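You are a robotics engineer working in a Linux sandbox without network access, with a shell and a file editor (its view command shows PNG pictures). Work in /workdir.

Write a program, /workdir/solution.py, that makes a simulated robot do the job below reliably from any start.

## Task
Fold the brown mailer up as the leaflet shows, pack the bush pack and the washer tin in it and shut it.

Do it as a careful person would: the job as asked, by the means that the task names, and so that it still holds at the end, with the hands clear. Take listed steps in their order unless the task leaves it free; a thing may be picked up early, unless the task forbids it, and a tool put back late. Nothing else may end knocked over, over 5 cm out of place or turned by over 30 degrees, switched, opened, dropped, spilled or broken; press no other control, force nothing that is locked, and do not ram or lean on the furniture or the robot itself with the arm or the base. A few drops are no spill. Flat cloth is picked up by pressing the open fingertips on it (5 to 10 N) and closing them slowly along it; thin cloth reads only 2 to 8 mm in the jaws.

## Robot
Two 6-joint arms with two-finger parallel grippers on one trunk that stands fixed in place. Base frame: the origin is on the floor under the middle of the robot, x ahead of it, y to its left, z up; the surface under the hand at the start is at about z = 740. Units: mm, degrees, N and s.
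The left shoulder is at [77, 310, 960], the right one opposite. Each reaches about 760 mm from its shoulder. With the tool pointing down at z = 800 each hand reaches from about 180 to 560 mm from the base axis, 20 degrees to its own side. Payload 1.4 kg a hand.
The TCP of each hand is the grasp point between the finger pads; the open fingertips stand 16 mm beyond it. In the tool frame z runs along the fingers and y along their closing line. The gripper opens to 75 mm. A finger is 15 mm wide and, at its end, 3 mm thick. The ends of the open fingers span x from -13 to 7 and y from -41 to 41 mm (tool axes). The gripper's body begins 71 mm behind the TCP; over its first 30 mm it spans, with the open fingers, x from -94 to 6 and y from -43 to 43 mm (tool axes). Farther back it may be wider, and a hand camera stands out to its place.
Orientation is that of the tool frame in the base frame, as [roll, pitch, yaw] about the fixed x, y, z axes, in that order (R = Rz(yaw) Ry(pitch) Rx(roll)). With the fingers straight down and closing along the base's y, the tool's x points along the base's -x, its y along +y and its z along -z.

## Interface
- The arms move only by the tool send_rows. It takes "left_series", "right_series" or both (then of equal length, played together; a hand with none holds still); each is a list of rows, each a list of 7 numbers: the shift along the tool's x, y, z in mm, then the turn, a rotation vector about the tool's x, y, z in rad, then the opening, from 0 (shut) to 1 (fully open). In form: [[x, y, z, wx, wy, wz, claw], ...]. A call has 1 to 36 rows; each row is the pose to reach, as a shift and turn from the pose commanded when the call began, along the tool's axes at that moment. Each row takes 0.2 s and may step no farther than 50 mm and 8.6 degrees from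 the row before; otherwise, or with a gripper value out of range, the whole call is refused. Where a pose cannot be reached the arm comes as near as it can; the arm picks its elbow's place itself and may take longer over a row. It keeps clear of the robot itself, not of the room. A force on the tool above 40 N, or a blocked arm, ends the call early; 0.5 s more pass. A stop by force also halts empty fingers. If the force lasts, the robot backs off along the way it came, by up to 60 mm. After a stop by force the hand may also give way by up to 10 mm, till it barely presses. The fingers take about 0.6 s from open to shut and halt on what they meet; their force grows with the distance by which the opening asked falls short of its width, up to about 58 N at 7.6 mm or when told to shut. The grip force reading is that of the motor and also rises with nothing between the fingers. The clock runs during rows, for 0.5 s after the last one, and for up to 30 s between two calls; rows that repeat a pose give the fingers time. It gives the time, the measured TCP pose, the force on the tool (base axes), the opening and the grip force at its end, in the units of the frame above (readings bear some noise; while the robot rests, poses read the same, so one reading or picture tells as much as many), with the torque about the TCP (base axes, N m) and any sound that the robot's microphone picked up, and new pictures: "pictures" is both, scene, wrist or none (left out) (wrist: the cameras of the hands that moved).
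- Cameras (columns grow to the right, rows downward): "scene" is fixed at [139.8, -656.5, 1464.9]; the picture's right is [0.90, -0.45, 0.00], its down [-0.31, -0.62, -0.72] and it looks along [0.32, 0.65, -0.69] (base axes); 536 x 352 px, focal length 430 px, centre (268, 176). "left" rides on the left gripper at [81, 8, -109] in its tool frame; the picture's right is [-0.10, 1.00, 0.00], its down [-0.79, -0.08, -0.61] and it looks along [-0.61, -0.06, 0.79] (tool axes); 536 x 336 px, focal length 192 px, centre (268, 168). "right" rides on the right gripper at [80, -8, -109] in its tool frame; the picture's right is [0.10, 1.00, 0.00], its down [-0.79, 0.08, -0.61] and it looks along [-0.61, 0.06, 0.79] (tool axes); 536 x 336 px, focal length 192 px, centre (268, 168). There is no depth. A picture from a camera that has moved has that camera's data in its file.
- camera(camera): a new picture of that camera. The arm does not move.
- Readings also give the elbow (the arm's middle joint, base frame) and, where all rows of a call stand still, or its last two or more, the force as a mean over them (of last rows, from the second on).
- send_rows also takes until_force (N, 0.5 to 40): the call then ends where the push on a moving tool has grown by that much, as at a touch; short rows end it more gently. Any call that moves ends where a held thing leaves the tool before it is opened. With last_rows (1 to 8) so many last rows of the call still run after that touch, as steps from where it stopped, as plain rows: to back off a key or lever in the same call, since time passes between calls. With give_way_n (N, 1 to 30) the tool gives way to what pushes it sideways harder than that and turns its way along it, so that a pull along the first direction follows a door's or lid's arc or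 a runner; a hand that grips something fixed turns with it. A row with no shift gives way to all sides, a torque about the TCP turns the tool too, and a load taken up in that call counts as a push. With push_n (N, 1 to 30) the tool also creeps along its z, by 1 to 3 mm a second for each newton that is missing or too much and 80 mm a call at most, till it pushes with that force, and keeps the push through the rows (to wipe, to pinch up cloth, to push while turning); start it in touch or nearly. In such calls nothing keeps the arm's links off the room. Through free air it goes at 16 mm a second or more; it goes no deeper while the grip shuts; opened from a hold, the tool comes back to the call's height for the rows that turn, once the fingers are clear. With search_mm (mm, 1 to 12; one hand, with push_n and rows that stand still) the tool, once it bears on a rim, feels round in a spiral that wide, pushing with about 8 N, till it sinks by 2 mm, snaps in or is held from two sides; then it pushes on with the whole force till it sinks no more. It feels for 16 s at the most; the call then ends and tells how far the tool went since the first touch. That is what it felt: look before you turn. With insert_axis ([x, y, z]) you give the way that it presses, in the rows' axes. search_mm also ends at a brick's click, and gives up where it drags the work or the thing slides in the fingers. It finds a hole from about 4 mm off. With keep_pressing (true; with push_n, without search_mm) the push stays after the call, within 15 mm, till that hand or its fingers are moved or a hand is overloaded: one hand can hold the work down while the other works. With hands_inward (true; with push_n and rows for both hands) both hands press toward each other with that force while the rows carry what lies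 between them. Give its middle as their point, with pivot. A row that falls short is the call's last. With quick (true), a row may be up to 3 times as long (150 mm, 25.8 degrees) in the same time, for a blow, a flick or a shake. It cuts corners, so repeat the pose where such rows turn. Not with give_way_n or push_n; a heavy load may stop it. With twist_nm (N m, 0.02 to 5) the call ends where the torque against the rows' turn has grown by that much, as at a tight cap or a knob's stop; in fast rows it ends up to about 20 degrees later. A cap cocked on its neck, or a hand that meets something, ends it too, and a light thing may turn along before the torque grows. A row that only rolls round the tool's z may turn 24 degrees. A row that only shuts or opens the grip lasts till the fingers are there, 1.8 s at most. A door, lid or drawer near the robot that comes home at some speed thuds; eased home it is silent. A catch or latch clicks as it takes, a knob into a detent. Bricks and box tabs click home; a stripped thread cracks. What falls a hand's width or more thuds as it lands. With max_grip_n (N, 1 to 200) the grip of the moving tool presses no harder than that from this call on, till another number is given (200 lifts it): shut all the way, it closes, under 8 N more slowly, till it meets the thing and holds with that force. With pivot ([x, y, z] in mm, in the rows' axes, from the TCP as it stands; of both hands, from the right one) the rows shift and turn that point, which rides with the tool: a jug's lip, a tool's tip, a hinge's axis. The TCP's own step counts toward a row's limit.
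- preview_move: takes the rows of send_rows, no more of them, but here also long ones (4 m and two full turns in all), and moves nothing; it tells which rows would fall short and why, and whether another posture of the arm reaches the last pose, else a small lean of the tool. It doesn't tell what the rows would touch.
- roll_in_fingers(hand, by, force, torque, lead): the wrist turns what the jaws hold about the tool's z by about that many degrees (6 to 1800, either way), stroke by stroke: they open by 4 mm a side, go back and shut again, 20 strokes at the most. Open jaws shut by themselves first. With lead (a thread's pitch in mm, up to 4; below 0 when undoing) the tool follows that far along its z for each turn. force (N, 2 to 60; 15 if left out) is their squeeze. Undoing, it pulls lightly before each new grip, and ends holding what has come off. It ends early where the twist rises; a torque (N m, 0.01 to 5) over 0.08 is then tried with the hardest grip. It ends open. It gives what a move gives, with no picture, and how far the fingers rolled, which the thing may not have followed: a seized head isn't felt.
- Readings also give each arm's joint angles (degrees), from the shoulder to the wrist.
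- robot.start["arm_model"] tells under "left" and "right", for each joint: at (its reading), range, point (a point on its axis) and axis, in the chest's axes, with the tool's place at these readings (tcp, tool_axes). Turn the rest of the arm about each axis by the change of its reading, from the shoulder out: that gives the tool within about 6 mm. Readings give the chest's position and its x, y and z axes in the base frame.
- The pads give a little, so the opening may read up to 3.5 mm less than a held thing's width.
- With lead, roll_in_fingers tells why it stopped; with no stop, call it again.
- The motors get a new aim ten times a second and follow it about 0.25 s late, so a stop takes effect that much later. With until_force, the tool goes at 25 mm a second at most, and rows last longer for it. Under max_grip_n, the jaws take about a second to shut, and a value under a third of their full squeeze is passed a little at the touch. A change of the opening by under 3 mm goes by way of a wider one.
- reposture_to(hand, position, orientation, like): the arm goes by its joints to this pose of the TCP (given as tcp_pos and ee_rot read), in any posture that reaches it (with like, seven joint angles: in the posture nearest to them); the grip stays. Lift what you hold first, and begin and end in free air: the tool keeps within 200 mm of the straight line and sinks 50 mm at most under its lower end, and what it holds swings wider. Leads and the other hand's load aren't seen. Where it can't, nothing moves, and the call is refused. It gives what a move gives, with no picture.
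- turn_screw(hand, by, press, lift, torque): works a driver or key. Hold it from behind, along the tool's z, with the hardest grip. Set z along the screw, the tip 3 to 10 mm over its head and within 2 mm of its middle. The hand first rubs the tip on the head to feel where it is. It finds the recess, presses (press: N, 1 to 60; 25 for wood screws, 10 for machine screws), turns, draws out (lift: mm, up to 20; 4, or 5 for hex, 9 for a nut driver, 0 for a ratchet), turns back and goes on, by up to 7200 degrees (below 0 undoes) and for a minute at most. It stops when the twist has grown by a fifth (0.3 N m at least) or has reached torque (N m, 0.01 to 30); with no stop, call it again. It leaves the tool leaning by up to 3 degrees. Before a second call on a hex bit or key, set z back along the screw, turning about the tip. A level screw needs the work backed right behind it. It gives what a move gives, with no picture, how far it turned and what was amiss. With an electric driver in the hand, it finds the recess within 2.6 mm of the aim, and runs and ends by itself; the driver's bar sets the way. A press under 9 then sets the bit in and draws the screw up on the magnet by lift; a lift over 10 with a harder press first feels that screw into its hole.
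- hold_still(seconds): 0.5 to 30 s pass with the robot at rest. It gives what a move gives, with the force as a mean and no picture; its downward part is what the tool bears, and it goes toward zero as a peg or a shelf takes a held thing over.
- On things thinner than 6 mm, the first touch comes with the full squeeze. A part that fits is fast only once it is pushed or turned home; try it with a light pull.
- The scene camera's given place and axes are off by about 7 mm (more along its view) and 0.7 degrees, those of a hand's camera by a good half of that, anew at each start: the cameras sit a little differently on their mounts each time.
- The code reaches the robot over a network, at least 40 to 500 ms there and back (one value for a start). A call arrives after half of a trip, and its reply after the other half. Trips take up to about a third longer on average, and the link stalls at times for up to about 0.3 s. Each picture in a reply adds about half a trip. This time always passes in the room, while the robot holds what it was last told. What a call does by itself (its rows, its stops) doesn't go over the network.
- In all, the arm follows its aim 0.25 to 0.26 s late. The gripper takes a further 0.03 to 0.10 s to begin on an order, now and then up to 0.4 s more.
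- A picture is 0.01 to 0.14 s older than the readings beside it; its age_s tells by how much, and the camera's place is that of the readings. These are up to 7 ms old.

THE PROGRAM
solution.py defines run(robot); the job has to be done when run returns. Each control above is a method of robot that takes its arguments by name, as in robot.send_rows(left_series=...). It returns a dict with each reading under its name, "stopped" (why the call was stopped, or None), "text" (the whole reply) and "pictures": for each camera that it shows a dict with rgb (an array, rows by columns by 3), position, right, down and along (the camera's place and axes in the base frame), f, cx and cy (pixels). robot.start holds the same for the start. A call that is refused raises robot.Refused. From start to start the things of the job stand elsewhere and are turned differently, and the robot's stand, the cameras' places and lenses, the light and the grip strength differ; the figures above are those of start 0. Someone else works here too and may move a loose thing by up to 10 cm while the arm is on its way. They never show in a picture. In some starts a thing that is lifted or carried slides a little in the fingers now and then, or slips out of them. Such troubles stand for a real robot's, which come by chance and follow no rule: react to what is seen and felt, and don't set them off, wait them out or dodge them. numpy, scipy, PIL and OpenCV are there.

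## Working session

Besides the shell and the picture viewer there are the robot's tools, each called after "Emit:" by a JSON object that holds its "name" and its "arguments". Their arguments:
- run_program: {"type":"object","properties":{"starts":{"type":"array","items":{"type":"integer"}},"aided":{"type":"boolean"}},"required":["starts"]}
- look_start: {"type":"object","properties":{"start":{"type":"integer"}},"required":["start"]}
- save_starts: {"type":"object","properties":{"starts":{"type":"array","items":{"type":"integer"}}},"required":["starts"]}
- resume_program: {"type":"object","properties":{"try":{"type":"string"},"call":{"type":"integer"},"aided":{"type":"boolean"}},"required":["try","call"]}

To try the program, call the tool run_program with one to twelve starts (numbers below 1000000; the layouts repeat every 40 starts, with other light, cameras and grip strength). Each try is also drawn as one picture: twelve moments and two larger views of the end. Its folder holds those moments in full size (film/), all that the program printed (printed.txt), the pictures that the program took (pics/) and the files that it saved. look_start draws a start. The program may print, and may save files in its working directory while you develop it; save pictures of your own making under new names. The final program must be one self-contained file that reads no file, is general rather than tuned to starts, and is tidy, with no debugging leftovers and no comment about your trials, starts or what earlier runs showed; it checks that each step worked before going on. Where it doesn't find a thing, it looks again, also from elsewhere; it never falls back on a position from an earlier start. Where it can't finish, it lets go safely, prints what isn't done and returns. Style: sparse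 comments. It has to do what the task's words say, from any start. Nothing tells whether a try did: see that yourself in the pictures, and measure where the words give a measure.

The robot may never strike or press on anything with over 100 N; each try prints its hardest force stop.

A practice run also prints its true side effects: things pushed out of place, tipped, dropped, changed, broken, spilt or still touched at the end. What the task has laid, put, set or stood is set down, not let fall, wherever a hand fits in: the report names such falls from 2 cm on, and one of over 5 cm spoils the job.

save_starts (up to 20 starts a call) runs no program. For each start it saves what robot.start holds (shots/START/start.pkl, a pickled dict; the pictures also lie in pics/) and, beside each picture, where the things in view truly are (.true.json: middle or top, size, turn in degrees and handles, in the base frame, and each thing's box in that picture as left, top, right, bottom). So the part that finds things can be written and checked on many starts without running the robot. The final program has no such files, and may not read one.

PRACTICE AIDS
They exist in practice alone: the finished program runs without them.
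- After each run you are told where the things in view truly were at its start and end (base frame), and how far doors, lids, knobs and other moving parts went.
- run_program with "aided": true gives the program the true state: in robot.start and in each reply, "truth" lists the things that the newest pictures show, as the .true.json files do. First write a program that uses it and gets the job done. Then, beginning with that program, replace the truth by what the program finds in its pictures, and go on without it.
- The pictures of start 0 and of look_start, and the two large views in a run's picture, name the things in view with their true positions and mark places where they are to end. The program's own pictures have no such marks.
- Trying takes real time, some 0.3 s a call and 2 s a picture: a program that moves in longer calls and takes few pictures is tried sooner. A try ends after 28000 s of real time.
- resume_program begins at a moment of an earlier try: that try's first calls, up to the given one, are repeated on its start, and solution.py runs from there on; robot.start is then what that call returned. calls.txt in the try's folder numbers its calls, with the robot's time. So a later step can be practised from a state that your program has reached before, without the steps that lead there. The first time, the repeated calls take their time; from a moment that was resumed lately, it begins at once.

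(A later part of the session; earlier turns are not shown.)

```bash
cd /workdir && cat src/vision.py src/items.py
```

```text
TABLE = 740.0
FOLDS = list(PANELS)[1:]
# The two fingers' outlines as the left camera sees them, from their inner faces.
FINGER_RIMS = (
    vec((-43.5, -24, -61.7), (5.6, -24.4, -61.5), (7.6, -22.5, -55), (7.4, -5.6, -14.4), (7.1, -1.1, 11),
        (16.6, -1.1, 18.8), (15.4, -0.8, 23.3), (-9.7, 0.6, 12.8), (-48.6, -1.1, -35.3)),
    vec((5.8, -33.9, -70.8), (4.9, -34.9, -64.6), (6.9, -31.9, -64.2), (5.3, -10.9, -63.1), (-30.1, 0.9, -14.5),
        (-6, 0.4, 15.4), (2.6, 0.6, 16.4), (7.2, 2.2, 11), (7.4, 7, -14.6), (7.6, 21.4, -49.4), (4.4, 24.5, -51.9),
        (3.4, 25.1, -69), (-51, 26.3, -68)))


def solve(residual, x, centre, sigma, scale, rounds=2):
    """Robust least squares; sigma is each value's spread about centre, and 0 holds it fixed."""
    free, x = np.flatnonzero(sigma), np.array(x, float)
    for _ in range(rounds):
        r = residual(x)
        J = np.array([(residual(x + 0.01 * e) - r) / 0.01 for e in np.eye(len(x))[free]]).T
        step, pull = np.zeros(len(free)), 1 / sigma[free] ** 2
        for _ in range(6):
            weighted = J.T / (scale ** 2 + (r + J @ step) ** 2) / 4
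            step = np.linalg.solve(weighted @ J + np.diag(pull), pull * (centre - x)[free] - weighted @ r)
        x[free] += step
    return x


def dotted(corners, step):
    """Points along a polyline and its direction at each."""
    points, ways = [], []
    for a, b in zip(corners, corners[1:]):
        n = max(1, int(np.linalg.norm(b - a) / step))
        points += [a + (b - a) * (k + 0.5) / n for k in range(n)]
        ways += [unit(b - a)] * n
    return np.array(points), np.array(ways)


def block(xs, ys, zs):
    return vec(*[(x, y, z) for x in xs for y in ys for z in zs])


def gripper_solids(gap):
    finger = np.vstack([block((-88, 7), (0, 26), (-71, -55)), block((-8, 7), (0, 3), (16,))]) + Y * gap / 2
    return [finger, finger * (1, -1, 1), block((-94, 7), (-48, 48), (-93, -62)), block((-74, 0), (-36, 36), (-200, -93))]


CAMERA_SOLID = block((0, 106), (-16, 16), (-140, -95))


def sample(image, uv):
    uv = uv.astype(np.float32)
    return cv2.remap(image, uv[..., 0], uv[..., 1], cv2.INTER_LINEAR, borderValue=(np.nan,) * 3)


def falling_edges(image, uv, normal, reach, span=1.5):
    """Where the image falls most steeply along each normal, and by how much."""
    along, k = np.arange(-reach - span - 0.5, reach + span + 0.6, 0.5), int(4 * span)
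    profile = sample(image, uv[:, None] + normal[:, None] * along[:, None])
    fall, along = np.nan_to_num(profile[:, :-k] - profile[:, k:]), along[:-k] + span
    best = 1 + (fall * (1 - 0.3 * (along / reach) ** 2))[:, 1:-1].argmax(1)
    a, b, c = (fall[np.arange(len(uv)), best + i] for i in (-1, 0, 1))
    shift = along[best] + 0.5 * np.clip(0.5 * (c - a) / np.maximum(2 * b - a - c, 1e-6), -1, 1)
    return uv + normal * shift[:, None], b * (a > 0) * (c > 0)


OUTLINES = [vec(*[(x, y, 0) for x, y in panel[3]]) for panel in PANELS.values()]
RIMS = [dotted(np.vstack([outline, outline[:1]]), 5) for outline in OUTLINES]
RIM, RIM_WAY = (np.vstack(part) for part in zip(*RIMS))
RIM_PANEL = np.concatenate([[i] * len(points) for i, (points, _) in enumerate(RIMS)])


def pose_of(state):
    """The mailer's state is x, y, turn, lift, two tilts and then its folds."""
    return frame(rot(Z, state[2]) @ expm(np.radians([*state[4:6], 0])), (*state[:2], TABLE + state[3]))


def frames_of(state):
    return np.array(list(panel_frames(pose_of(state), dict(zip(FOLDS, state[6:]))).values()))


def on_panels(frames, panel, points):
    return np.einsum('nij,nj->ni', frames[panel, :3, :3], points) + frames[panel, :3, 3]


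class View:
    """A picture of a hand's camera with the readings that go with it."""

    def __init__(self, arms, hand):
        picture = arms.picture(hand)
        self.hand, self.joints, self.gap = hand, arms.joints(hand), arms.opening(hand)
        self.f, self.centre = picture['f'], vec(picture['cx'], picture['cy']) - 0.5
        self.rgb = np.asarray(picture['rgb'], np.float32)
        if hand.mount is None:
            R = Rotation.from_matrix(np.transpose([picture[k] for k in ('right', 'down', 'along')])).as_matrix()
            hand.mount = inv(arms.reading(hand)) @ frame(R, picture['position'])
        other = arms.other(hand)
        T, _, points = chain(other.name, arms.joints(other) + other.trim[:6])
        cube = block(*[(-50, 50)] * 3)
        solids = [apply(T, s) for s in gripper_solids(arms.opening(other)) + [CAMERA_SOLID]]
        solids += [np.vstack([a + cube, b + cube]) for a, b in zip(points[2:4], points[3:5])]
        solids += [apply(hand.true_tool(self.joints, hand.trim), s) for s in gripper_solids(self.gap)]
        eye, hidden = self.eye(), np.zeros(self.rgb.shape[:2], np.uint8)
        for solid in solids:
            cv2.fillConvexPoly(hidden, cv2.convexHull(self.project(eye, solid).astype(np.int32)), 1)
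        self.light = np.log(cv2.GaussianBlur(self.rgb, (0, 0), 0.7) + 8)
        self.light[cv2.dilate(hidden, np.ones((11, 11))) > 0] = np.nan
        self.tint = self.light[..., 0] - self.light[..., 2]

    def brown(self):
        return np.nan_to_num(np.clip((self.tint - self.hand.table_tint - 0.27) / 0.12, -1, 1))

    def eye(self, trim=None):
        trim = self.hand.trim if trim is None else trim
        return inv(self.hand.true_tool(self.joints, trim) @ frame(p=trim[23:26]) @ self.hand.mount)

    def project(self, eye, points):
        p = apply(eye, points)
        return p[..., :2] / np.maximum(p[..., 2:], 5) * self.f + self.centre

    def normals(self, eye, points, ways):
        uv = self.project(eye, points)
        along = self.project(eye, points + ways) - uv
        return uv, along[:, ::-1] * (1, -1) / (np.linalg.norm(along, axis=1, keepdims=True) + 1e-9)

    def unrolled(self, image, points):
        return sample(image, self.project(self.eye(), points))

    def silhouette(self, eye, frames):
        mask = np.zeros(self.tint.shape, np.uint8)
        for T, outline in zip(frames, OUTLINES):
            cv2.fillPoly(mask, [(16 * self.project(eye @ T, outline + Z * THICK / 2)).astype(np.int32)], 1, shift=4)
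        return mask

    def card_edges(self, eye, frames, reach):
        """Points of the model's outline, each with the edge that the picture shows there."""
        points = on_panels(frames, RIM_PANEL, RIM)
        uv, normal = self.normals(eye, points, on_panels(frames, RIM_PANEL, RIM + RIM_WAY) - points)

        def outward(shift):
            return ((self.project(eye, on_panels(frames, RIM_PANEL, RIM + shift)) - uv) * normal).sum(1, keepdims=True)

        normal *= np.sign(outward(np.cross(RIM_WAY, Z)))
        rim = RIM + THICK * Z * (outward(Z) > 0)
        uv = self.project(eye, on_panels(frames, RIM_PANEL, rim))
        mask = self.silhouette(eye, frames).astype(np.float32)
        outer = sample(mask, uv[:, None] + normal[:, None] * vec(2, 3.5, 5)[:, None]).sum(1) < 0.3
        outer &= (apply(eye, points)[:, 2] > 40) & np.isfinite(sample(self.tint, uv[None])[0])
        found, fall = falling_edges(self.tint, uv, normal, reach)
        use = outer & (fall > 0.13)
        return RIM_PANEL[use], rim[use], found[use], normal[use], outer.sum()


def fit_mount(views):
    """Places the camera on its gripper by the outline of the open fingers."""
    view, hand = views[0], views[0].hand
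    dark = -np.sqrt(np.mean([v.rgb.max(2) for v in views], 0))
    rims = [dotted((rim + side * Y * view.gap / 2) * (1, -hand.s, 1), 3) for side, rim in zip((-1, 1), FINGER_RIMS)]
    points, ways = (np.vstack(part) for part in zip(*rims))

    def eye(x):
        return inv(hand.mount @ frame(expm(np.radians(x[:3])), x[3:]))

    x = np.zeros(6)
    for reach in (22, 14, 8, 4, 3):
        uv, normal = view.normals(eye(x), points, -hand.s * ways)
        found, fall = falling_edges(dark, uv, normal, reach, 1)
        x = solve(lambda x: ((view.project(eye(x), points) - found) * normal).sum(1)[fall > 0.8],
                  x, 0, vec(0.25, 0.25, 0.25, 3, 3, 5), reach / 8)
    hand.mount = inv(eye(x))


def grid(xs, ys, z=0.0):
    x, y = np.meshgrid(xs, ys, indexing='ij')
    return np.stack([x, y, np.full(x.shape, TABLE + z)], -1)


def learn_table_tint(views):
    middle = grid(np.arange(330, 560, 5), np.arange(-350, 350, 5))
    tints = np.concatenate([view.unrolled(view.tint, middle).ravel() for view in views])
    views[0].hand.table_tint = float(np.median(tints[tints < np.nanpercentile(tints, 10) + 0.15]))


def best_match(evidence, points, stamp, turns):
    """Score, place and turn at which stamp(turn) fits the evidence best."""
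    best = (-np.inf,)
    for turn in turns:
        weights = stamp(turn).astype(np.float32)
        score = cv2.filter2D(evidence, -1, weights / abs(weights).sum(), borderType=cv2.BORDER_CONSTANT)
        best = max(best, (score.max(), *points.reshape(-1, 3)[score.argmax(), :2], turn))
    return best


def find_blank(views):
    def stamp(turn):
        mask = np.zeros((111, 111), np.uint8)
        for outline in OUTLINES:
            cv2.fillPoly(mask, [np.round(outline @ rot(Z, turn).T / 6 + 55)[:, 1::-1].astype(np.int32)], 1)
        return 2.0 * mask - cv2.dilate(mask, np.ones((13, 13)))

    points = grid(np.arange(60, 850, 6), np.arange(-700, 700, 6))
    evidence = sum(np.nan_to_num(view.unrolled(view.brown(), points)) for view in views)
    return np.r_[best_match(np.tanh(evidence / 3), points, stamp, range(-270, 90, 4))[1:], np.zeros(3 + len(FOLDS))]


def fit_mailer(views, state, spread, trim_spread, reaches):
    """Fits the model's outline to the views; gives its state, both hands' trims and the share that fits."""
    hands, n = list(dict.fromkeys(view.hand for view in views)), len(state)
    x, centre = np.concatenate([state] + [hand.trim for hand in hands]), np.r_[state, np.tile(USUAL_TRIM, len(hands))]

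    def trim(x, hand):
        return x[n:].reshape(len(hands), -1)[hands.index(hand)]

    def residual(x):
        frames, parts = frames_of(x[:n]), []
        for view, (panel, rim, found, normal, _) in zip(views, edges):
            t = trim(x, view.hand)
            parts.append(((view.project(view.eye(t), on_panels(frames, panel, rim)) - found) * normal).sum(1) + t[26])
        return np.concatenate(parts)

    for reach in reaches:
        edges = [view.card_edges(view.eye(trim(x, view.hand)), frames_of(x[:n]), reach) for view in views]
        x = solve(residual, x, centre, np.concatenate([spread] + [trim_spread] * len(hands)), reach / 6, 1)
    share = (abs(residual(x)) < 1.5).sum() / max(sum(edge[4] for edge in edges), 40)
    return x[:n], {hand: trim(x, hand) for hand in hands}, share


def track(views, state, changed):
    """Follows the mailer from its last state; gives the new one and the share of its outline that fits."""
    seen = [(view, view.eye(), view.brown()) for view in views]
    spread = np.r_[10, 10, 4, 0.1, 0.1, 0.1, np.where(abs(state[6:]) > 8, 4, 1.5)]
    spread[changed] = 10

    def agreement(state):
        frames = frames_of(state)
        return sum(brown[view.silhouette(eye, frames) > 0].sum() for view, eye, brown in seen)

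    def refined(state):
        state = state.copy()
        for i in changed:
            state[i] = max(range(0, 126, 5), key=lambda deg: agreement(
                np.r_[state[:i], deg, state[i + 1:]]) - 3 * abs(deg - state[i]))
        return fit_mailer(views, state, spread, 0 * TRIM_SPREAD, (12, 8, 5, 3, 3))[::2]

    def placed(turn):
        frames = frames_of(np.r_[state[:2], turn, state[3:]])
        shifts = grid(*[np.arange(-132, 133, 8)] * 2, -TABLE).reshape(-1, 1, 3)
        points = on_panels(frames, RIM_PANEL[::4], (RIM + 4 * np.cross(Z, RIM_WAY))[::4]) + shifts
        score = sum(np.nansum(view.unrolled(brown, points), 1) for view, _, brown in seen)
        return score.max(), *(state[:2] + shifts[score.argmax(), 0, :2]), turn

    result = refined(state)
    if result[1] < 0.65:
        place = max(map(placed, state[2] + np.arange(-45, 46, 5)))[1:]
        result = max(result, refined(np.r_[place, state[3:]]), key=lambda result: result[1])
    return result


def oblong(x, y0, y1):
    return vec((-x, y0), (x, y0), (x, y1), (-x, y1))


def disc(r):
    return r * vec(*[way_of(deg) for deg in range(0, 360, 15)])


# Name: (height, the colour that gives it away, its side and then the patches on its top as outline and colour).
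ITEMS = {
    'washer tin': (18, vec(-1.3, 2, -0.7), [(disc(26), (25, 60, 30)), (disc(26), (60, 125, 65)), (disc(23), (205,) * 3)]),
    'bush pack': (20, vec(-1, 0, 1), [
        (oblong(37, -25, 25), (105,) * 3), (oblong(37, -25, 25), (235,) * 3), (oblong(36, 10, 24), (70, 100, 165)),
        (oblong(31, 14, 19), (135, 160, 205)), (oblong(22, -19, -9), (160,) * 3), (oblong(28, -1, 3), (200,) * 3)]),
}


def features(light):
    light = np.where(np.isnan(light), np.nanmedian(light, (0, 1)), light)
    return cv2.GaussianBlur((light - 0.6 * light.mean(2, keepdims=True)).astype(np.float32), (0, 0), 0.8)


def match_item(view, name, near):
    """Compares the view around a place with drawings of the item; gives the score, x, y and turn."""
    height, _, patches = ITEMS[name]
    points = grid(*(c + np.arange(-80, 81, 2) for c in near), height)
    seen, ray = features(view.unrolled(view.light, points)), inv(view.eye())[:3, 3] - (*near, TABLE)

    def match(turn):
        drawing = np.full((101, 101, 3), (132, 137, 146), np.uint8)
        for k, (outline, colour) in enumerate(patches):
            corners = outline @ rot(Z, turn)[:2, :2].T
            corners = np.vstack([corners, corners + (k == 0) * height * ray[:2] / ray[2]])
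            hull = cv2.convexHull((16 * corners[:, ::-1] + 800).astype(np.int32))
            cv2.fillConvexPoly(drawing, hull, colour, shift=4)
        score = cv2.matchTemplate(seen, features(np.log(cv2.pyrDown(drawing) + 8.0)), cv2.TM_CCOEFF_NORMED)
        return score.max(), *points[25:-25, 25:-25].reshape(-1, 3)[score.argmax(), :2], turn

    if name == 'washer tin':
        return match(0)
    turn = max(map(match, range(0, 360, 15)))[3]
    return max(map(match, turn + np.arange(-7.5, 8, 1.5)))


def find_item(views, name):
    points, matches = grid(np.arange(100, 820, 4), np.arange(-680, 680, 4), 15), [(0, 0, 0, 0)]
    for view in views:
        colour = view.unrolled(view.light, points) @ ITEMS[name][1]
        ray = inv(view.eye())[:3, 3] - points
        colour[ray[..., 2] < (ray ** 2).sum(2) / 1500] = np.nan
        if np.isnan(colour).all():
            continue
        colour = cv2.GaussianBlur(np.nan_to_num(colour - np.nanmedian(colour)), (0, 0), 3)
        peaks = (colour == ndimage.maximum_filter(colour, 15)) & (colour > 0.04)
        matches += [match_item(view, name, near[:2]) for near in points[peaks][np.argsort(-colour[peaks])[:6]]]
    return vec(*max(matches)[1:]) if max(matches)[0] > 0.68 else None


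def footprint(pose):
    return np.vstack([apply(pose, RIM * scale) for scale in (1, 0.8)])[:, :2]
```

```bash
cd /workdir && cat src/push.py src/watch.py src/move.py
```

```text
# Where a fingertip may push the right half of the flat blank: x, y and the way in.
PUSH_POINTS = ((0, -109, 90), (30, -118, 90), (60, -118, 90), (90, -117, 90), (134, -78, 180), (134, -55, 135),
               (165, -51, 90), (198, -49, 90), (224, -26, 180), (223, 0, 180), (224, 26, 180), (198, 49, 270),
               (165, 51, 270), (134, 55, 225), (134, 78, 180), (118, 147, 145), (108, 206, 251), (77, 217, 215),
               (72, 245, 180), (0, 282, 270), (34, 282, 270))
CENTROID, GYRATION, RUN_UP = 52j, 128.0, 22.0
HULL = cv2.approxPolyDP(cv2.convexHull(RIM[:, :2].astype(np.float32)), 3, True)[:, 0] @ (1, 1j)


def blank_strokes():
    """Each push's fingertip place and way, and the blank's turn and shift along it, as complex numbers."""
    half = [(x + 1j * y, np.exp(1j * np.radians(deg + skew))) for x, y, deg in PUSH_POINTS for skew in (-11, 0, 11)]
    point, way = np.transpose(half + [(-p.conjugate(), -w.conjugate()) for p, w in half])[..., None]
    bend = ((point - CENTROID).conj() * way).imag / GYRATION ** 2 + 1e-7
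    pivot = CENTROID + 1j * way / bend
    turn = np.exp(1j * np.sign(bend) * vec(0, 8, 15, 23, 32, 44, 58, 75, 95, 120, 150, 185, 220) / abs(point - pivot))
    return point - 6 * way, way, turn, pivot * (1 - turn)


class Table:
    """Where there is room on the table."""

    def __init__(self, views, pose, places):
        points = grid(np.arange(200, 850, 4), np.arange(-640, 480, 4))
        slopes = [np.ma.median(np.ma.masked_invalid([np.gradient(view.unrolled(view.light[..., 0], points), axis=axis)
                                                     for view in views]), 0).filled(0) for axis in (0, 1)]
        things = [disc(r) + place[:2] for place in places if place is not None for r in (0, 20, 40, 58)]
        slopes = slopes * (KDTree(np.vstack([footprint(pose)] + things)).query(points[..., :2])[0] > 16)
        rough = ndimage.uniform_filter(np.hypot(*slopes), 3) > 0.03
        patches = ndimage.label(4 * ndimage.distance_transform_edt(~rough) > 50)[0]
        self.bare = points[patches == 1 + np.bincount(patches.ravel())[1:].argmax()][:, :2]

        def stamp(turn):
            end = np.round(40 * way_of(turn)).astype(int)
            return cv2.line(np.zeros((83, 83)), 41 - end, 41 + end, 1, 2)

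        def line(slope, turns):
            return best_match(np.clip(slope, 0, 0.06), points, stamp, turns)

        xs, ys = points[..., 0], points[..., 1]
        _, x, y, turn = line(slopes[0] * (xs > 500) * (abs(ys) < 200), range(-16, 17, 2))
        self.far = x - (y + 60 * np.sign(turn)) * np.tan(np.radians(turn))
        score, x, _, _ = line(abs(slopes[0]) * (xs < self.far - 400) * (abs(ys) < 330), (-2, 0, 2))
        self.near = x if score > 0.015 else self.far - 420
        score, _, y, _ = line(abs(slopes[1]) * (ys < -320) * (xs > self.near), (88, 90, 92))
        self.right = y if score > 0.012 else -340
        self.bare = self.bare[(self.bare[:, 0] > self.near + 50) & (self.bare[:, 1] > self.right + 50)]
        self.left = np.min(ys[rough & (ys > 320) & (xs > self.near + 30) & (xs < self.far - 90)], initial=480)


def beyond(value, low, high):
    return np.maximum(0, np.maximum(low - value, value - high))


def plan_push(state, goal_x, table, items):
    """Looks a few pushes ahead; gives the fingertip's path for the first one."""
    tip, way, stroke_turn, stroke_shift = blank_strokes()
    tips = np.hstack([tip - RUN_UP * way, (stroke_turn * tip + stroke_shift)[:, 1:]])
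    card = np.ones((400, 400), np.uint8)
    for outline in OUTLINES:
        cv2.fillPoly(card, [(outline[:, :2] / 2 + 200).astype(np.int32)], 0)
    from_card = 2 * ndimage.distance_transform_edt(card)

    def crowding(turn, shift):
        hull, centroid = turn[..., None] * HULL + shift[..., None], turn * CENTROID + shift
        cost = beyond(hull.real, 70, table.far - 6).max(-1) + beyond(hull.imag, -900, table.left - 35).max(-1)
        cost += beyond(centroid.real, table.near + 60, 900) + beyond(centroid.imag, table.right + 70, 900)
        for item in items:
            cell = (item - shift) / turn / 2
            cost += beyond(from_card[tuple(np.clip([cell.imag, cell.real], -200, 199).astype(int) + 200)], 42, 900)
        return cost

    def feasible(path):
        fine = beyond(path.real, max(238, table.near + 18), table.far - 40) == 0
        fine &= beyond(path.imag, table.right + 18, table.left - 70) == 0
        for item in items:
            fine &= abs(path - item) > 62
        return np.any([np.logical_and.accumulate(fine & (abs(path - 60 - side * 300j) < 575), -1) for side in (1, -1)], 0)

    turn, shift = np.exp([1j * np.radians(state[2])]), np.array([complex(*state[:2])])
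    paths = turn * tips + shift
    spent, first, plans = np.zeros(1), None, []
    for _ in range(5):
        turn, shift = turn[:, None, None], shift[:, None, None]
        fine = feasible(turn * tips + shift)
        turn, shift = turn * stroke_turn, turn * stroke_shift + shift
        cramped = np.maximum.accumulate(crowding(turn, shift), -1)
        spent = spent[:, None, None] + 5 + 2 * (cramped - cramped[..., :1]) + 1e4 * ~fine + abs(tips - tip) / 50
        cost = spent + abs(shift + turn * CENTROID - goal_x - abs(CENTROID)) + 200 * abs(np.angle(turn * 1j))
        cost[..., 0] = np.inf
        order = np.argsort(cost, None)[:6000]
        cells = np.c_[shift.real.flat[order], shift.imag.flat[order], 200 * np.angle(turn.flat[order])] // 14
        keep = order[np.sort(np.unique(cells, axis=0, return_index=True)[1])[:150]]
        first = keep if first is None else first[keep // tips.size]
        turn, shift, spent = turn.flat[keep], shift.flat[keep], spent.flat[keep]
        plans.append((cost.min(), first[0]))
    cost, (stroke, end) = min(plans)[0], divmod(min(plans)[1], tips.shape[1])
    if cost > 1e4:
        raise Setback('no edge of the blank is within reach')
    return np.c_[paths[stroke].real, paths[stroke].imag][:end + 1]


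WORK_X = 382.0
MIDDLE = vec(0, 45, 0)
SURVEY = ((260, -70, 260, 0, 4, 0), (400, -40, 250, -10, 15, -15), (370, 70, 270, 0, 42, 0), (200, 30, 270, 5, 30, 0),
          (200, 0, 200, 25, 10, 40), (170, 0, 220, 10, 0, 100), (190, -60, 200, 25, 0, -40))
CLOSE_UPS = ((200, -12, 70, 50, 25, 0), (90, -12, 90, 60, 25, 0), (100, 40, 125, 62, 20, -30), (70, 70, 140, 50, 10, 0),
             (84, -12, 70, 0, 25, 0), (30, -20, 130, 0, 15, 20), (95, 60, 70, 0, 5, 90), (60, -60, 70, 0, 0, 90),
             (-30, -70, 70, 25, 16, 90), (0, 0, 150, 24, 20, 90), (40, -54, 70, 42, 0, 90), (110, -40, 70, 50, 0, 90),
             (90, 40, 70, 40, 22, 128), (190, 0, 90, 30, 0, 90))


def waypoint(values):
    return dict(zip(('x', 'y', 'z', 'out', 'front', 'spin'), values))


def upright(x, y, turn=-90.0):
    return frame(rot(Z, turn), (x, y, TABLE))


class Unfinished(Exception):
    """The job cannot go on."""


class Watcher:
    """Keeps track of the mailer and the items with the hands' cameras."""

    def __init__(self, robot):
        self.bench = upright(WORK_X, 0)
        self.arms = Arms(robot, self.bench)
        self.left, self.right = self.hands = self.arms.hands
        self.state, self.table, self.places = None, None, {}

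    @property
    def pose(self):
        return upright(*self.state[:3])

    def angle(self, fold):
        return self.state[6 + FOLDS.index(fold)]

    def play(self, **options):
        self.arms.play(**options)

    def park(self, hand):
        self.play()
        hand.anchor = self.bench
        self.arms.jump(hand, **REST)

    def rest(self, *hands):
        for hand in hands:
            hand.to(**REST)
        for hand in hands:
            self.park(hand)

    def views(self, *hands):
        self.play()
        self.arms.wait(0.5)
        return [View(self.arms, hand) for hand in hands]

    def calibrate(self, views, reaches):
        self.state, trims, share = fit_mailer(views, self.state, np.r_[30, 30, 10, [0] * 19], TRIM_SPREAD, reaches)
        if share < 0.7:
            raise Setback('the blank is not clearly seen')
        for hand in self.hands:
            hand.trim = trims[hand]

    def tour(self):
        views = []
        for values in SURVEY:
            for hand in self.hands:
                hand.to(**waypoint(values))
            views += self.views(*self.hands)
        self.rest(*self.hands)
        return views

    def survey(self):
        for hand in sorted(self.hands, key=lambda hand: -abs(self.arms.reading(hand)[1, 3])):
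            self.arms.jump(hand)
        views = self.tour()
        for k in range(2):
            fit_mount(views[k::2])
            learn_table_tint(views[k::2])
        self.state = find_blank(views)
        self.calibrate(views, (25, 20, 14, 8, 4, 3, 3))
        self.places = {name: find_item(views, name) for name in ITEMS}
        self.table = Table(views, self.pose, self.places.values())
        self.choose_bench()

    def choose_bench(self):
        self.bench = upright(min(WORK_X, self.table.far - 200), 0)

    def study(self):
        """Learns each arm's errors in the postures that the folding takes."""
        views = self.views(*self.hands)
        for hand in self.hands:
            for values in CLOSE_UPS:
                views += self.views(hand.to(**waypoint(values)))
            self.rest(hand)
        self.calibrate(views, (14, 8, 4, 3, 3))

    def look(self, *hands, changed=()):
        """Updates the mailer's state; the changed folds may stand at any angle."""
        state, share = track(self.views(*hands), self.state, [6 + FOLDS.index(fold) for fold in changed])
        if share < 0.4:
            raise Setback('the mailer is not clearly seen')
        self.state = state


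TRUNK_X = 150
STOW_LEAN = 27
ABOVE = dict(x=10, y=-25, z=140, out=10, spin=90)


class Mover(Watcher):
    """Brings the blank and the items where the folding needs them."""

    def achieve(self, what, done, step, tries=3):
        for attempt in range(tries):
            if done():
                return
            try:
                step(attempt)
            except Setback as why:
                print(f'While trying to {what}: {why}')
                self.withdraw()
        if not done():
            raise Unfinished(what)

    def withdraw(self):
        for hand in self.hands:
            hand.rows = []
            if hand.at != REST:
                hand.to(press=0, fx=0, fy=0, gap=min(OPEN, self.arms.opening(hand) + 20)).dwell(2)
        self.play(max_grip_n=200)
        for hand in self.hands:
            if hand.at != REST:
                self.park(hand.back_off(90))

    def approach(self, hand, **place):
        hand.anchor = self.pose
        return hand.to(**dict(REST, out=0) | place)

    def hold(self, hand, x, y, press=22, **pose):
        self.approach(hand, x=x, y=y, z=110, **pose)
        hand.to(z=12).to(step=5, z=THICK).to(press=press)
        self.play()

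    def release(self, hand):
        hand.to(press=0, fx=0, fy=0).to(z=hand.at['z'] + 10).to(x=hand.at['x'] + 60, z=110)
        self.rest(hand)

    def locate(self, name, *hands):
        place = find_item(self.views(*hands), name)
        self.places[name] = place
        return place

    def search(self, name):
        if self.places[name] is None and self.locate(name, *self.hands) is None:
            self.places[name] = find_item(self.tour(), name)
        if self.places[name] is None:
            raise Setback(f'the {name} is not in sight')

    def grasp(self, hand, name):
        """The best anchor and leans for taking the item; a pack taken askew lines up as the jaws shut."""
        self.search(name)
        x, y, turn = self.places[name]

        def merit(way):
            turn, skew, front, out = way
            anchor = upright(x, y, turn + skew)
            T = anchor @ inv(hand.anchor) @ hand.tool(dict(REST, x=0, y=0, z=7, out=out, front=front))
            body, camera = apply(T, np.vstack(gripper_solids(OPEN))), apply(T, CAMERA_SOLID)
            room = min(p[0] for p in (*body, *camera) if p[2] < 930) - TRUNK_X
            margin = min(joints_for(hand.name, frame(p=Z * z) @ T)[1] for z in (0, 90))
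            astray = np.linalg.norm(self.table.bare - camera.mean(0)[:2], axis=1).min()
            return (30 * min(margin, room / 4, 6) - abs(front - STOW_LEAN) - 3 * abs(out) - skew ** 2 / 12 - astray / 3
                    - abs(wrap(turn + skew + 90)) / 4)

        turns, skews = ((turn - 90, turn + 90), range(-24, 25, 12)) if name == 'bush pack' else (range(-180, 1, 15), [0])
        turn, skew, front, out = max(product(turns, skews, (STOW_LEAN, 12, -5, 42, 55), range(-14, 15, 7)), key=merit)
        return upright(x, y, turn + skew), dict(front=front, out=out)

    def take(self, hand, name):
        for _ in range(4):
            hand.anchor, leans = self.grasp(hand, name)
            self.arms.jump(hand, x=0, y=0, z=110, **leans)
            for z in (90, 45):
                before, place = self.places[name], self.locate(name, hand.to(z=z))
                if place is None:
                    raise Setback(f'the {name} is not where it was')
                moved = upright(*place) @ inv(upright(*before))
                if max(apart(hand.anchor, moved @ hand.anchor)) > 18:
                    hand.to(z=110)
                    self.play()
                    break
                hand.anchor = moved @ hand.anchor
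            else:
                hand.to().to(step=12, z=6.5 + 0.35 * abs(leans['out'])).to(gap=0).dwell(4)
                self.play(max_grip_n=30)
                self.places[name] = None
                if 44 < self.arms.opening(hand) < 56:
                    return
                break
        raise Setback(f'the {name} is not in the jaws')

    def set_aside(self, hand, name, spot):
        self.take(hand, name)
        hand.to(z=38).carry(upright(*spot)).to(step=8, z=7)
        self.play(carrying=True)
        hand.to(gap=68).dwell(2).to(z=100)
        self.play(max_grip_n=200)
        self.locate(name, hand)
        self.park(hand)

    def clear(self, swept):
        """Takes the items out of the area that the given points cover."""
        area = KDTree(swept)
        for name, hand in zip(ITEMS, (self.right, self.left)):
            spots = self.table.bare[area.query(self.table.bare)[0] > 62]
            spot = spots[np.linalg.norm(spots - (WORK_X + 130, -290 * hand.s), axis=1).argmin()]
            self.achieve(f'move the {name} out of the way',
                         lambda: self.places[name] is not None and area.query(self.places[name][:2])[0] > 48,
                         lambda _: self.set_aside(hand, name, spot), 5)

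    def push_blank(self, goal_x):
        path = plan_push(self.state, goal_x, self.table, [complex(*p[:2]) for p in self.places.values() if p is not None])
        hand = min(self.hands, key=lambda hand: np.linalg.norm(path - (60, -300 * hand.s), axis=1).max())

        def over(point):
            x, y, _ = apply(inv(self.bench), (*point, TABLE))
            front = np.interp(np.linalg.norm(point - (60, -300 * hand.s)), (490, 575), (7, 36))
            return dict(x=x * hand.s, y=y, out=13, front=front, spin=60, gap=0)

        before = self.pose
        self.arms.jump(hand, z=80, **over(path[0]))
        self.look(hand.to(z=60), self.arms.other(hand))
        if max(apart(before, self.pose)) < 15:
            hand.to(z=14).to(z=4)
            self.play()
            hand.dwell(8)
            self.play(push_n=4)
            for point in path[1:]:
                hand.to(step=13, **over(point))
            hand.dwell(1)
            self.play(push_n=3)
        self.park(hand.to(step=6, z=hand.at['z'] + 16).to(z=90))
        self.look(*self.hands)

    def lay_out(self):
        goal = upright(min(self.bench[0, 3], self.table.far - 296), 0)
        middle, turn = apply(goal, MIDDLE), wrap(self.state[2] + 90)
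        poses = [frame(p=k * (middle - apply(self.pose, MIDDLE))) @ self.pose for k in np.linspace(0, 1, 20)]
        poses += [about(middle, Z, deg) @ goal for deg in sweep(turn, 0, 6)] + [self.bench]
        elbow_room = [disc(r) + self.bench[:2, 3] + (-10, y) for r in (0, 40, 80) for y in (-220, 220)]
        self.clear(np.vstack([footprint(pose) for pose in poses] + elbow_room))
        self.achieve('bring the blank in front of the robot', lambda: np.less(apart(self.pose, goal), (14, 4)).all(),
                     lambda _: self.push_blank(goal[0, 3]), 20)
```

```bash
cd /workdir && cat src/fold.py src/dev.py src/aided.py
```

```text
class Job(Mover):
    def pinch_lift(self, hand, x, y, way, top, hold=0, grip=10, dbg=0):
        """One finger stands at (x, y) behind the hinge, the other levers the panel up by its edge."""
        spin = 90 * abs(way[1])
        sign = way[0] + way[1]

        def tilt(deg, z, width, slide=0.0, **more):
            return dict(x=x + way[0] * slide, y=y + way[1] * slide, z=THICK + z, out=-way[0] * deg,
                        front=way[1] * deg, spin=spin, off=sign * width / 2, **more)

        self.approach(hand, **tilt(-2, 50, OPEN))
        self.play()
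        self.look(hand)
        self.approach(hand, **tilt(-2, 8, OPEN))
        hand.to(step=5, z=THICK, bear=0.68).to(press=27)
        self.play()
        hand.to(gap=0).dwell(4)
        self.play(max_grip_n=grip)
        if dbg: self.peek(hand)
        for deg in sweep(-2, top, 6):
            hand.to(**tilt(deg, 0, 72 - 2 * (deg / 45) ** 2, 1.5, bear=1))
            if dbg: self.peek(hand,tag=round(deg))
        self.peek(hand,tag='top')
        if hold: self.arms.wait(hold)
        hand.to(**tilt(top, 1, 70, 1.5, gap=OPEN, press=0)).to(**tilt(top, 8, 70, 4))
        hand.to(**tilt(top - 7, 40, 70, 4))
        self.play(max_grip_n=200)
        self.look(hand)

    def lift_back(self, hand, top=48, x=95, grip=16, **k):
        self.pinch_lift(hand, x, 43.7, (0, 1), top, 6, grip, **k)
        hand.to(z=120, front=20)

    def lift_front(self, hand, top=40):
        self.pinch_lift(hand, 60, -46.5, (0, -1), top, 6)
        hand.to(z=120, front=0)

    def swing_lid(self, hand, top, hold):
        def behind(deg, clear=0, x=56, load=0):
            r, aside, out, front = (np.interp(deg, (60, 100, 115, 130), v) for v in (
                (195, 190, 120, 56), (22, 9, 8, 4), (50, 50, 40, 28), (20, 8, 0, 0)))
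            way, z = arc(r, deg, aside + clear)
            fy, up = arc(0, deg, -load / r)
            return dict(x=x, y=54 + way, z=z, out=out, front=front, spin=0, gap=0, fy=fy, press=1.4 - up)

        self.look(hand)
        start = self.angles['back wall'] if top < 120 else 52
        self.approach(hand, **behind(start, -10, 170))
        hand.to(**behind(start, 12, 100)).to(**behind(start, 12))
        for deg in sweep(start, top, 5):
            hand.to(**behind(deg, load=220))
        self.peek(hand, None, tag='top')
        self.arms.wait(hold)
        for deg in sweep(top, 0.5 * top, 7):
            hand.to(**behind(deg, 6))
        hand.to(x=170)
        self.rest(hand)

    def raise_back(self, hand, other):
        self.look()
        self.hold(other, 65, -15, out=45, front=22, spin=100, gap=15)
        self.swing_lid(hand, 105, 3)
        self.release(other)

    def crease_back(self, hand, other):
        self.look(other)
        self.hold(other, 190, 0, out=30, spin=90)
        self.swing_lid(hand, 143, 9)
        self.look(hand)

    def crease_front(self, hand, other, top=143):
        def behind(deg, r, load=0, **more):
            way, z = arc(r, deg, 3)
            fy, up = arc(0, deg, load / r)
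            return dict(x=-30, y=-54 - way, z=max(z, 5), out=25, front=16, spin=90, gap=0, fy=fy, press=up - 1.4) | more

        self.approach(hand, **behind(0, 78, z=120, front=0))
        hand.to(**behind(0, 78, z=40, front=10)).to(**behind(0, 78, front=12)).to(step=8, **behind(0, 58))
        for deg in sweep(0, top, 10):
            hand.to(**behind(deg, np.interp(deg, (0, 40, 90), (58, 48, 52)), min(220, 5 * deg)))
        self.peek(hand, tag='top')
        self.arms.wait(9)
        for deg in sweep(top, 100, 15):
            hand.to(**behind(deg, 54))
        hand.to(z=130, front=0)
        self.rest(hand)
        self.release(other)
        self.look(hand, other)

    def pinch_front(self, hand):
        self.look(hand)
        self.approach(hand, x=70, y=-60, z=130, out=42, spin=90, gap=45)
        hand.to(x=31, y=-54, z=85).to(step=15, z=38).to(gap=0).dwell(2)
        self.peek(hand)

    def fold_ear(self, hand, way, top=170):
        def behind(deg, aside, **more):
            along, inward = arc(37, deg, aside)
            lean = dict(z=24, out=50, front=0, spin=90) if way < 0 else dict(
                z=32, out=np.interp(deg, (20, 140), (50, 31)), front=np.interp(deg, (120, 165), (21, 26)), spin=128)
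            return dict(x=84.8 + along, y=way * (55.4 - inward), gap=0, **lean) | more

        self.approach(hand, **behind(0, 24, x=220, z=110))
        hand.to(x=175, z=45).to(**behind(0, 24))
        self.peek(hand)
        for deg in sweep(0, top, 14):
            hand.to(**behind(deg, 5))
        self.peek(hand, tag='top')
        self.arms.wait(8)
        for deg in sweep(top, 85, 20):
            hand.to(**behind(deg, 6))
        hand.to(x=170, z=80, y=0)
        self.peek(hand)

    def roll_side(self, hand, other, grip=24):
        level = dict(other.at)
        other.to(x=level['x'] + 7, z=level['z'] + 8, out=level['out'] + 10, turn=3)
        self.approach(hand, x=250, y=-12, z=90, out=50, front=25, gap=0)
        self.peek(hand)
        hand.to(x=242, z=12).to(step=12, x=195, z=12)
        self.peek(hand)
        hand.to(step=12, x=192, z=32, out=58)
        self.play()
        other.to(**level, turn=3)
        for deg in sweep(18, 90, 8):
            way, z = arc(105, deg, 4)
            gap = np.interp(deg, (50, 90), (0, 52))
            hand.to(x=88.2 + way, z=z, out=60, gap=gap, off=gap / 2)
        for deg in sweep(0, 155, 10):
            way, z = arc(np.interp(deg, (0, 90), (47, 40)), 90 + deg, 2)
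            x, z = np.interp(deg, (0, 90), (88, 81.3)) + way, 66 + z
            across, down = 91 - x, max(0, z - 48)
            gap = np.hypot(across, down)
            hand.to(x=x, z=z, out=min(60, np.degrees(np.arctan2(down, across))), gap=gap, off=gap / 2)
        self.peek(hand)
        hand.to(x=84, z=self.arms.tip(hand)[2] - 1, off=0, gap=0).dwell(5)
        self.arms.heard = ''
        self.peek(hand, max_grip_n=48)
        hand.dwell(2).to(out=-9, turn=1.5)
        self.peek(hand, max_grip_n=10)
        hand.to(gap=40, out=0).dwell(1).to(z=95, y=-35, out=10)
        self.play(max_grip_n=200)
        hand.to(gap=0, x=84, y=-5, out=15).dwell(2).to(z=74).to(step=3, z=68).to(press=20).dwell(3)
        self.peek(hand)
        hand.to(press=0).to(z=110, x=120)
        self.peek(hand)

    def let_go(self, hand):
        hand.to(gap=40).dwell(1).to(z=90, x=hand.at['x'] + 30).to(z=140, x=130)
        self.rest(hand)

    def stow(self, hand, name):
        self.take(hand, name)
        self.look()
        hand.anchor = self.pose
        self.arms.jump(hand, x=250, y=-30, z=130)
        hand.to(x=28, y=-20, z=95).to(y=2, z=80).to(step=15, z=20).to(step=5, z=10)
        self.peek(hand)
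        hand.to(gap=61).dwell(2).to(step=15, z=80).to(y=-30, z=110).to(x=200)
        self.play(max_grip_n=200)
        self.item(hand, name)
        self.rest(hand)

    def pinch_lid(self, hand):
        self.look(hand)
        self.approach(hand, x=170, y=62, z=230, out=45, spin=90, tilt=-3, gap=50)
        hand.to(x=100, z=205).to(step=15, x=52, z=156).to(gap=0).dwell(2)
        self.peek(hand)

    def leave_lid(self, hand):
        hand.to(gap=50).dwell(1).to(x=100, z=205).to(x=170, z=230)
        self.rest(hand)

    def fold_wing(self, hand, top=160):
        def behind(deg, aside, **more):
            along, inward = arc(40, deg, aside)
            return dict(x=76.7 + along, y=61 - inward, z=125, gap=0, out=62, front=np.interp(deg, (0, 90), (0, 40)),
                        spin=-30) | more

        self.approach(hand, **behind(0, 25, x=200))
        hand.to(**behind(0, 25))
        for deg in sweep(0, top, 12):
            hand.to(**behind(deg, 6))
            if deg % 45 < 11: self.peek(hand, tag=round(deg))
        self.peek(hand, tag='top')
        self.arms.wait(8)
        for deg in sweep(top, 80, 20):
            hand.to(**behind(deg, 8))
        hand.to(x=200, z=160)
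        self.peek(hand)

    def fold_tuck(self, hand, top=76):
        def grasp(deg, r=30, x=38):
            way, z = arc(r, 90 + deg)
            return dict(x=x, y=62 + way + max(0, deg) * 0.25, z=169 + z, out=60, tilt=deg)

        hand.to(gap=30).dwell(1).to(step=15, **grasp(-3)).to(gap=0).dwell(2)
        for deg in sweep(-3, top, 7):
            hand.to(**grasp(deg))
            if deg % 26 < 6.5: self.peek(hand, tag=round(deg))
        self.peek(hand, None)
        self.arms.wait(8)
        for deg in sweep(top, 50, 7):
            hand.to(**grasp(deg))
        hand.to(gap=30).dwell(1).to(**grasp(50, 70, 130))
        self.rest(hand)

    def shut(self, hand, other):
        def astride(lid, tuck, tilt, gap=42, aside=2, front=4.5, rear=2.5):
            along, down = way_of(90 + lid), way_of(90 + lid + tuck)
            r = 38 if gap > 42 else np.linalg.solve(np.c_[-down, -along], 39 * way_of(tilt))[0]
            y, z = vec(np.interp(lid, (10, 60), (hinge, 57)), 66.2) + 104.7 * along + r * down + aside * way_of(lid + tuck)
            force = front * way_of(lid + tuck) + rear * way_of(lid)
            return dict(x=0, y=y, z=z, gap=gap, off=gap / 2, out=24, tilt=tilt, spin=90, fy=-force[0], press=force[1],
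                        bear=0.5)

        self.look(hand, other)
        hinge = 54 + arc(65, self.angles['back wall'])[0]
        lean = self.angles['back wall'] + self.angles['lid'] - 90
        self.approach(other, x=170, y=95, z=80, out=56, front=-13, gap=0)
        other.to(x=110, z=25).to(x=15).to(y=hinge + 4)
        self.peek(other)
        self.approach(hand, **astride(0, 50, 8, 62, 2, 0, 0) | dict(x=140, z=235))
        hand.to(x=0, z=225).to(step=15, **astride(lean, 50, 8, 62, 6, 0, 0))
        for lid, tuck in ((lean, 70), (lean + 6, 90), (12, 108)):
            hand.to(step=10, **astride(lid, tuck, 8, 62, rear=0))
        self.peek(hand)
        for lid, tilt in ((18, 8), (30, 12), (42, 18), (54, 26), (62, 30), (68, 34)):
            hand.to(step=10, **astride(lid, 112, tilt))
            self.peek(hand, tag=lid)
        y, z = vec(hand.at['y'], hand.at['z']) + 42 * way_of(34)
        hand.at.update(y=y, z=z, off=-21, bear=-0.5)
        hand.to(gap=OPEN, off=-OPEN / 2, tilt=10, z=z - 6, y=y - 2, fy=0, press=4, bear=1, step=6, turn=4)
        self.peek(hand)
        hand.to(step=4, y=-18, z=66, press=10)
        self.peek(hand)
        self.arms.wait(12)
        hand.to(step=4, z=80, press=0).to(z=150)
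        self.peek(hand)
        other.to(y=85).to(x=120).to(x=180, z=100)
        self.rest(hand, other)
        self.look()
        self.arms.wait(30)
        self.look()


# ---------------- development harness ----------------
from scipy.optimize import least_squares
import pickle, base64, traceback
np.set_printoptions(precision=1, suppress=True, linewidth=200)
LOCAL={'outer wall':((121,0),(88.2,0)),'wall top':((156.8,0),(153.3,0)),'inner wall':((192.1,0),(160.1,0)),'front ear':((108.8,-85.1),(84.8,-87.3)),
 'back ear':((108.8,85.1),(84.8,87.3)),'lid wing':((100.8,171.6),(76.7,170))}
LOCAL={**{sd+k:[(s*x,y) for x,y in v] for sd,s in (('right ',1),('left ',-1)) for k,v in LOCAL.items()},
 'front wall':((0,-86.2),(0,-54)),'back wall':((0,86.6),(0,54)),'lid':((0,171.4),(0,118.8)),'tuck flap':((0,252.6),(0,223.5))}
def short(n): return {'front wall':'F','back wall':'B','lid':'Lid','tuck flap':'Tk'}.get(n) or n[0]+{'outer wall':'O','wall top':'T','inner wall':'I','front ear':'fe','back ear':'be','lid wing':'W'}[n.split(' ',1)[1]]
def truth_state(truth,angles):
    T={t['name'][13:]:t for t in truth if t['name'].startswith('brown mailer')}
    angles=dict(angles,**{n:t['now'] for n,t in T.items() if 'now' in t})
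    if '' not in T: return None,angles
    m=T['']; F=panel_frames(np.eye(4),angles); A=[(0,0,1.4)]; B=[m['centre']]
    for n,t in T.items():
        k=n
        while k in PANELS and k in T: k=PANELS[k][0]
        if k=='base': A+=[apply(F[n],(*p,1.4)) for p in LOCAL[n]]; B+=[t['centre'],t['pivot']]
    A,B=np.array(A),np.array(B)
    P=lambda x:frame(expm(np.radians([x[4],x[5],0]))@rot(Z,x[3]),x[:3])
    flat=m['tilt']==0
    o=least_squares(lambda x:np.r_[(apply(P(x),A)-B).ravel(),x[3]-m['yaw'],x[4:]*(3 if flat else .1),np.hypot(*x[4:])-m['tilt'],(x[2]-740)*flat*3],np.r_[m['centre'],m['yaw'],.01,.01])
    return P(o.x),angles
def brief(pose,angles):
    return ('(%.1f %.1f %.1f y%.1f t%.0f) '%(*(pose[:3,3]-(0,0,740)),np.degrees(np.arctan2(pose[1,0],pose[0,0])),np.degrees(np.arccos(min(1,pose[2,2])))) if pose is not None else '')+' '.join('%s%.0f'%(short(n),angles[n]) for n in PANELS if abs(angles.get(n,0))>=1.5)
OUT=open('out.txt','w')
def note(*a): OUT.write(' '.join(str(x) for x in a)+'\n'); OUT.flush()
class Rec:
    def __init__(s,robot,n=0):
        s.r=robot; s.start=robot.start; s.Refused=robot.Refused; s.n=n-1; s.log=[]; s.truth=[]; s.snaps={}; s.keep(robot.start,'start',{})
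    def keep(s,r,name,k):
        s.n+=1
        if name!='camera': s.truth=[]
        s.truth=s.truth+list(r.get('truth') or [])*bool(r.get('pictures'))
        s.log.append(dict(r,n=s.n,call=name,args=k,pictures={c:{a:b for a,b in p.items() if a!='rgb'} for c,p in (r.get('pictures') or {}).items()}))
        x=[l for l in r['text'].split('\n') if l and not l.startswith(('left_','right_','chest','time','taken','stops so far')) and 'joints allow' not in l]
        if x: note('  !',s.n,' | '.join(x)[:130])
        return r
    def __getattr__(s,name):
        f=getattr(s.r,name)
        return lambda **k:s.keep(f(**k),name,k)
    def save(s): pickle.dump(s.log,open('log.pkl','wb')); pickle.dump(s.snaps,open('snaps.pkl','wb'))

def ints(a): return str(np.round(a).astype(int).tolist()).replace(' ','')
class Dev(Job):
    peeking=False; known={}
    def truth(s):
        r=s.arms.robot; pose,s.known=truth_state(r.truth,s.known)
        return pose,{t['name'][13:]:t['now'] for t in r.truth if 'now' in t and t['name'].startswith('brown')}
    def report(s,tag):
        pose,an=s.truth()
        d=ints(np.r_[(inv(pose)@s.pose)[:2,3],wrap(s.state[2]-np.degrees(np.arctan2(pose[1,0],pose[0,0])))]) if pose is not None else ints(s.state[:3])
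        note(s.arms.robot.n,tag,brief(pose,an),'| err',d,*['%s=%.0f'%(short(n),s.angle(n)) for n in FOLDS if abs(s.angle(n)-s.known.get(n,0))>4])
    def look(s,*hands,**k):
        before=s.state.copy()
        try: super().look(*hands,**k)
        finally: s.report('look %.2f'%SHARE[-1]); s.arms.robot.log[-1]['look']=dict(before=before,after=s.state.copy(),k=k,hands=[h.name for h in hands],cal={h.name:(h.trim,h.mount,h.table_tint) for h in s.hands},known=dict(s.known))
    def calibrate(s,*a): super().calibrate(*a); s.report('calib %.2f'%SHARE[-1])
    def locate(s,name,*hands):
        p=super().locate(name,*hands); t=[t for t in s.arms.robot.truth if t['name']==name]
        note(s.arms.robot.n,name,p is not None and ints(p),t and ints([*t[0]['centre'],t[0]['yaw'],t[0]['tilt']])); return p
    def views(s,*hands):
        s.arms.play(); return super().views(*hands)
    def play(s,**k):
        busy=[h for h in s.hands if h.rows]
        if not(s.peeking and busy) or all(h.at==REST for h in busy): return super().play(**k)
        super().play(pictures='both',**k); pose,an=s.truth()
        note(' ',s.arms.robot.n,brief(pose,an),*['| %s e%s F%s op%.0f'%(h.name[0],ints(s.arms.tip(h)-[h.at[k] for k in 'xyz']),ints(h.anchor[:3,:3].T@s.arms.reply[h.name+'_wrist_force']*(h.s,1,1)),s.arms.opening(h)) for h in busy])
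    def snap(s): return dict(me={k:v for k,v in vars(s).items() if k not in ('arms','left','right','hands')},hands=[dict(vars(h)) for h in s.hands])
    def load(s,d):
        vars(s).update(d['me'])
        for h,v in zip(s.hands,d['hands']): vars(h).update(v); h.at=REST|h.at
SHARE=[0]
def spy(f):
    def g(*a,**k): r=f(*a,**k); SHARE.append(r[-1]); return r
    return g
fit_mailer=spy(fit_mailer); track=spy(track)
def print(*a): note('PRINT',*a)
def run(robot):
    snap=pickle.loads(base64.b64decode(SNAP)) if SNAP else None
    r=Rec(robot,snap['n'] if snap else 0); j=Dev(r)
    try:
        if snap: j.load(snap)
        for step in STEPS:
            j.peeking=step[0]=='+'; note('==',step,'@',r.n,'t',round(j.arms.reply['time_s'])); eval('j.'+step.lstrip('+'),dict(globals(),j=j,L=j.left,R=j.right))
            j.play(); j.arms.wait(.5); r.snaps[r.n]=pickle.dumps(dict(j.snap(),n=r.n))
        note('== end @',r.n,'t',round(j.arms.reply['time_s']))
    except (Setback,Unfinished) as e: note('FAILED',repr(e))
    except Exception: note(traceback.format_exc())
    finally: r.save()
```

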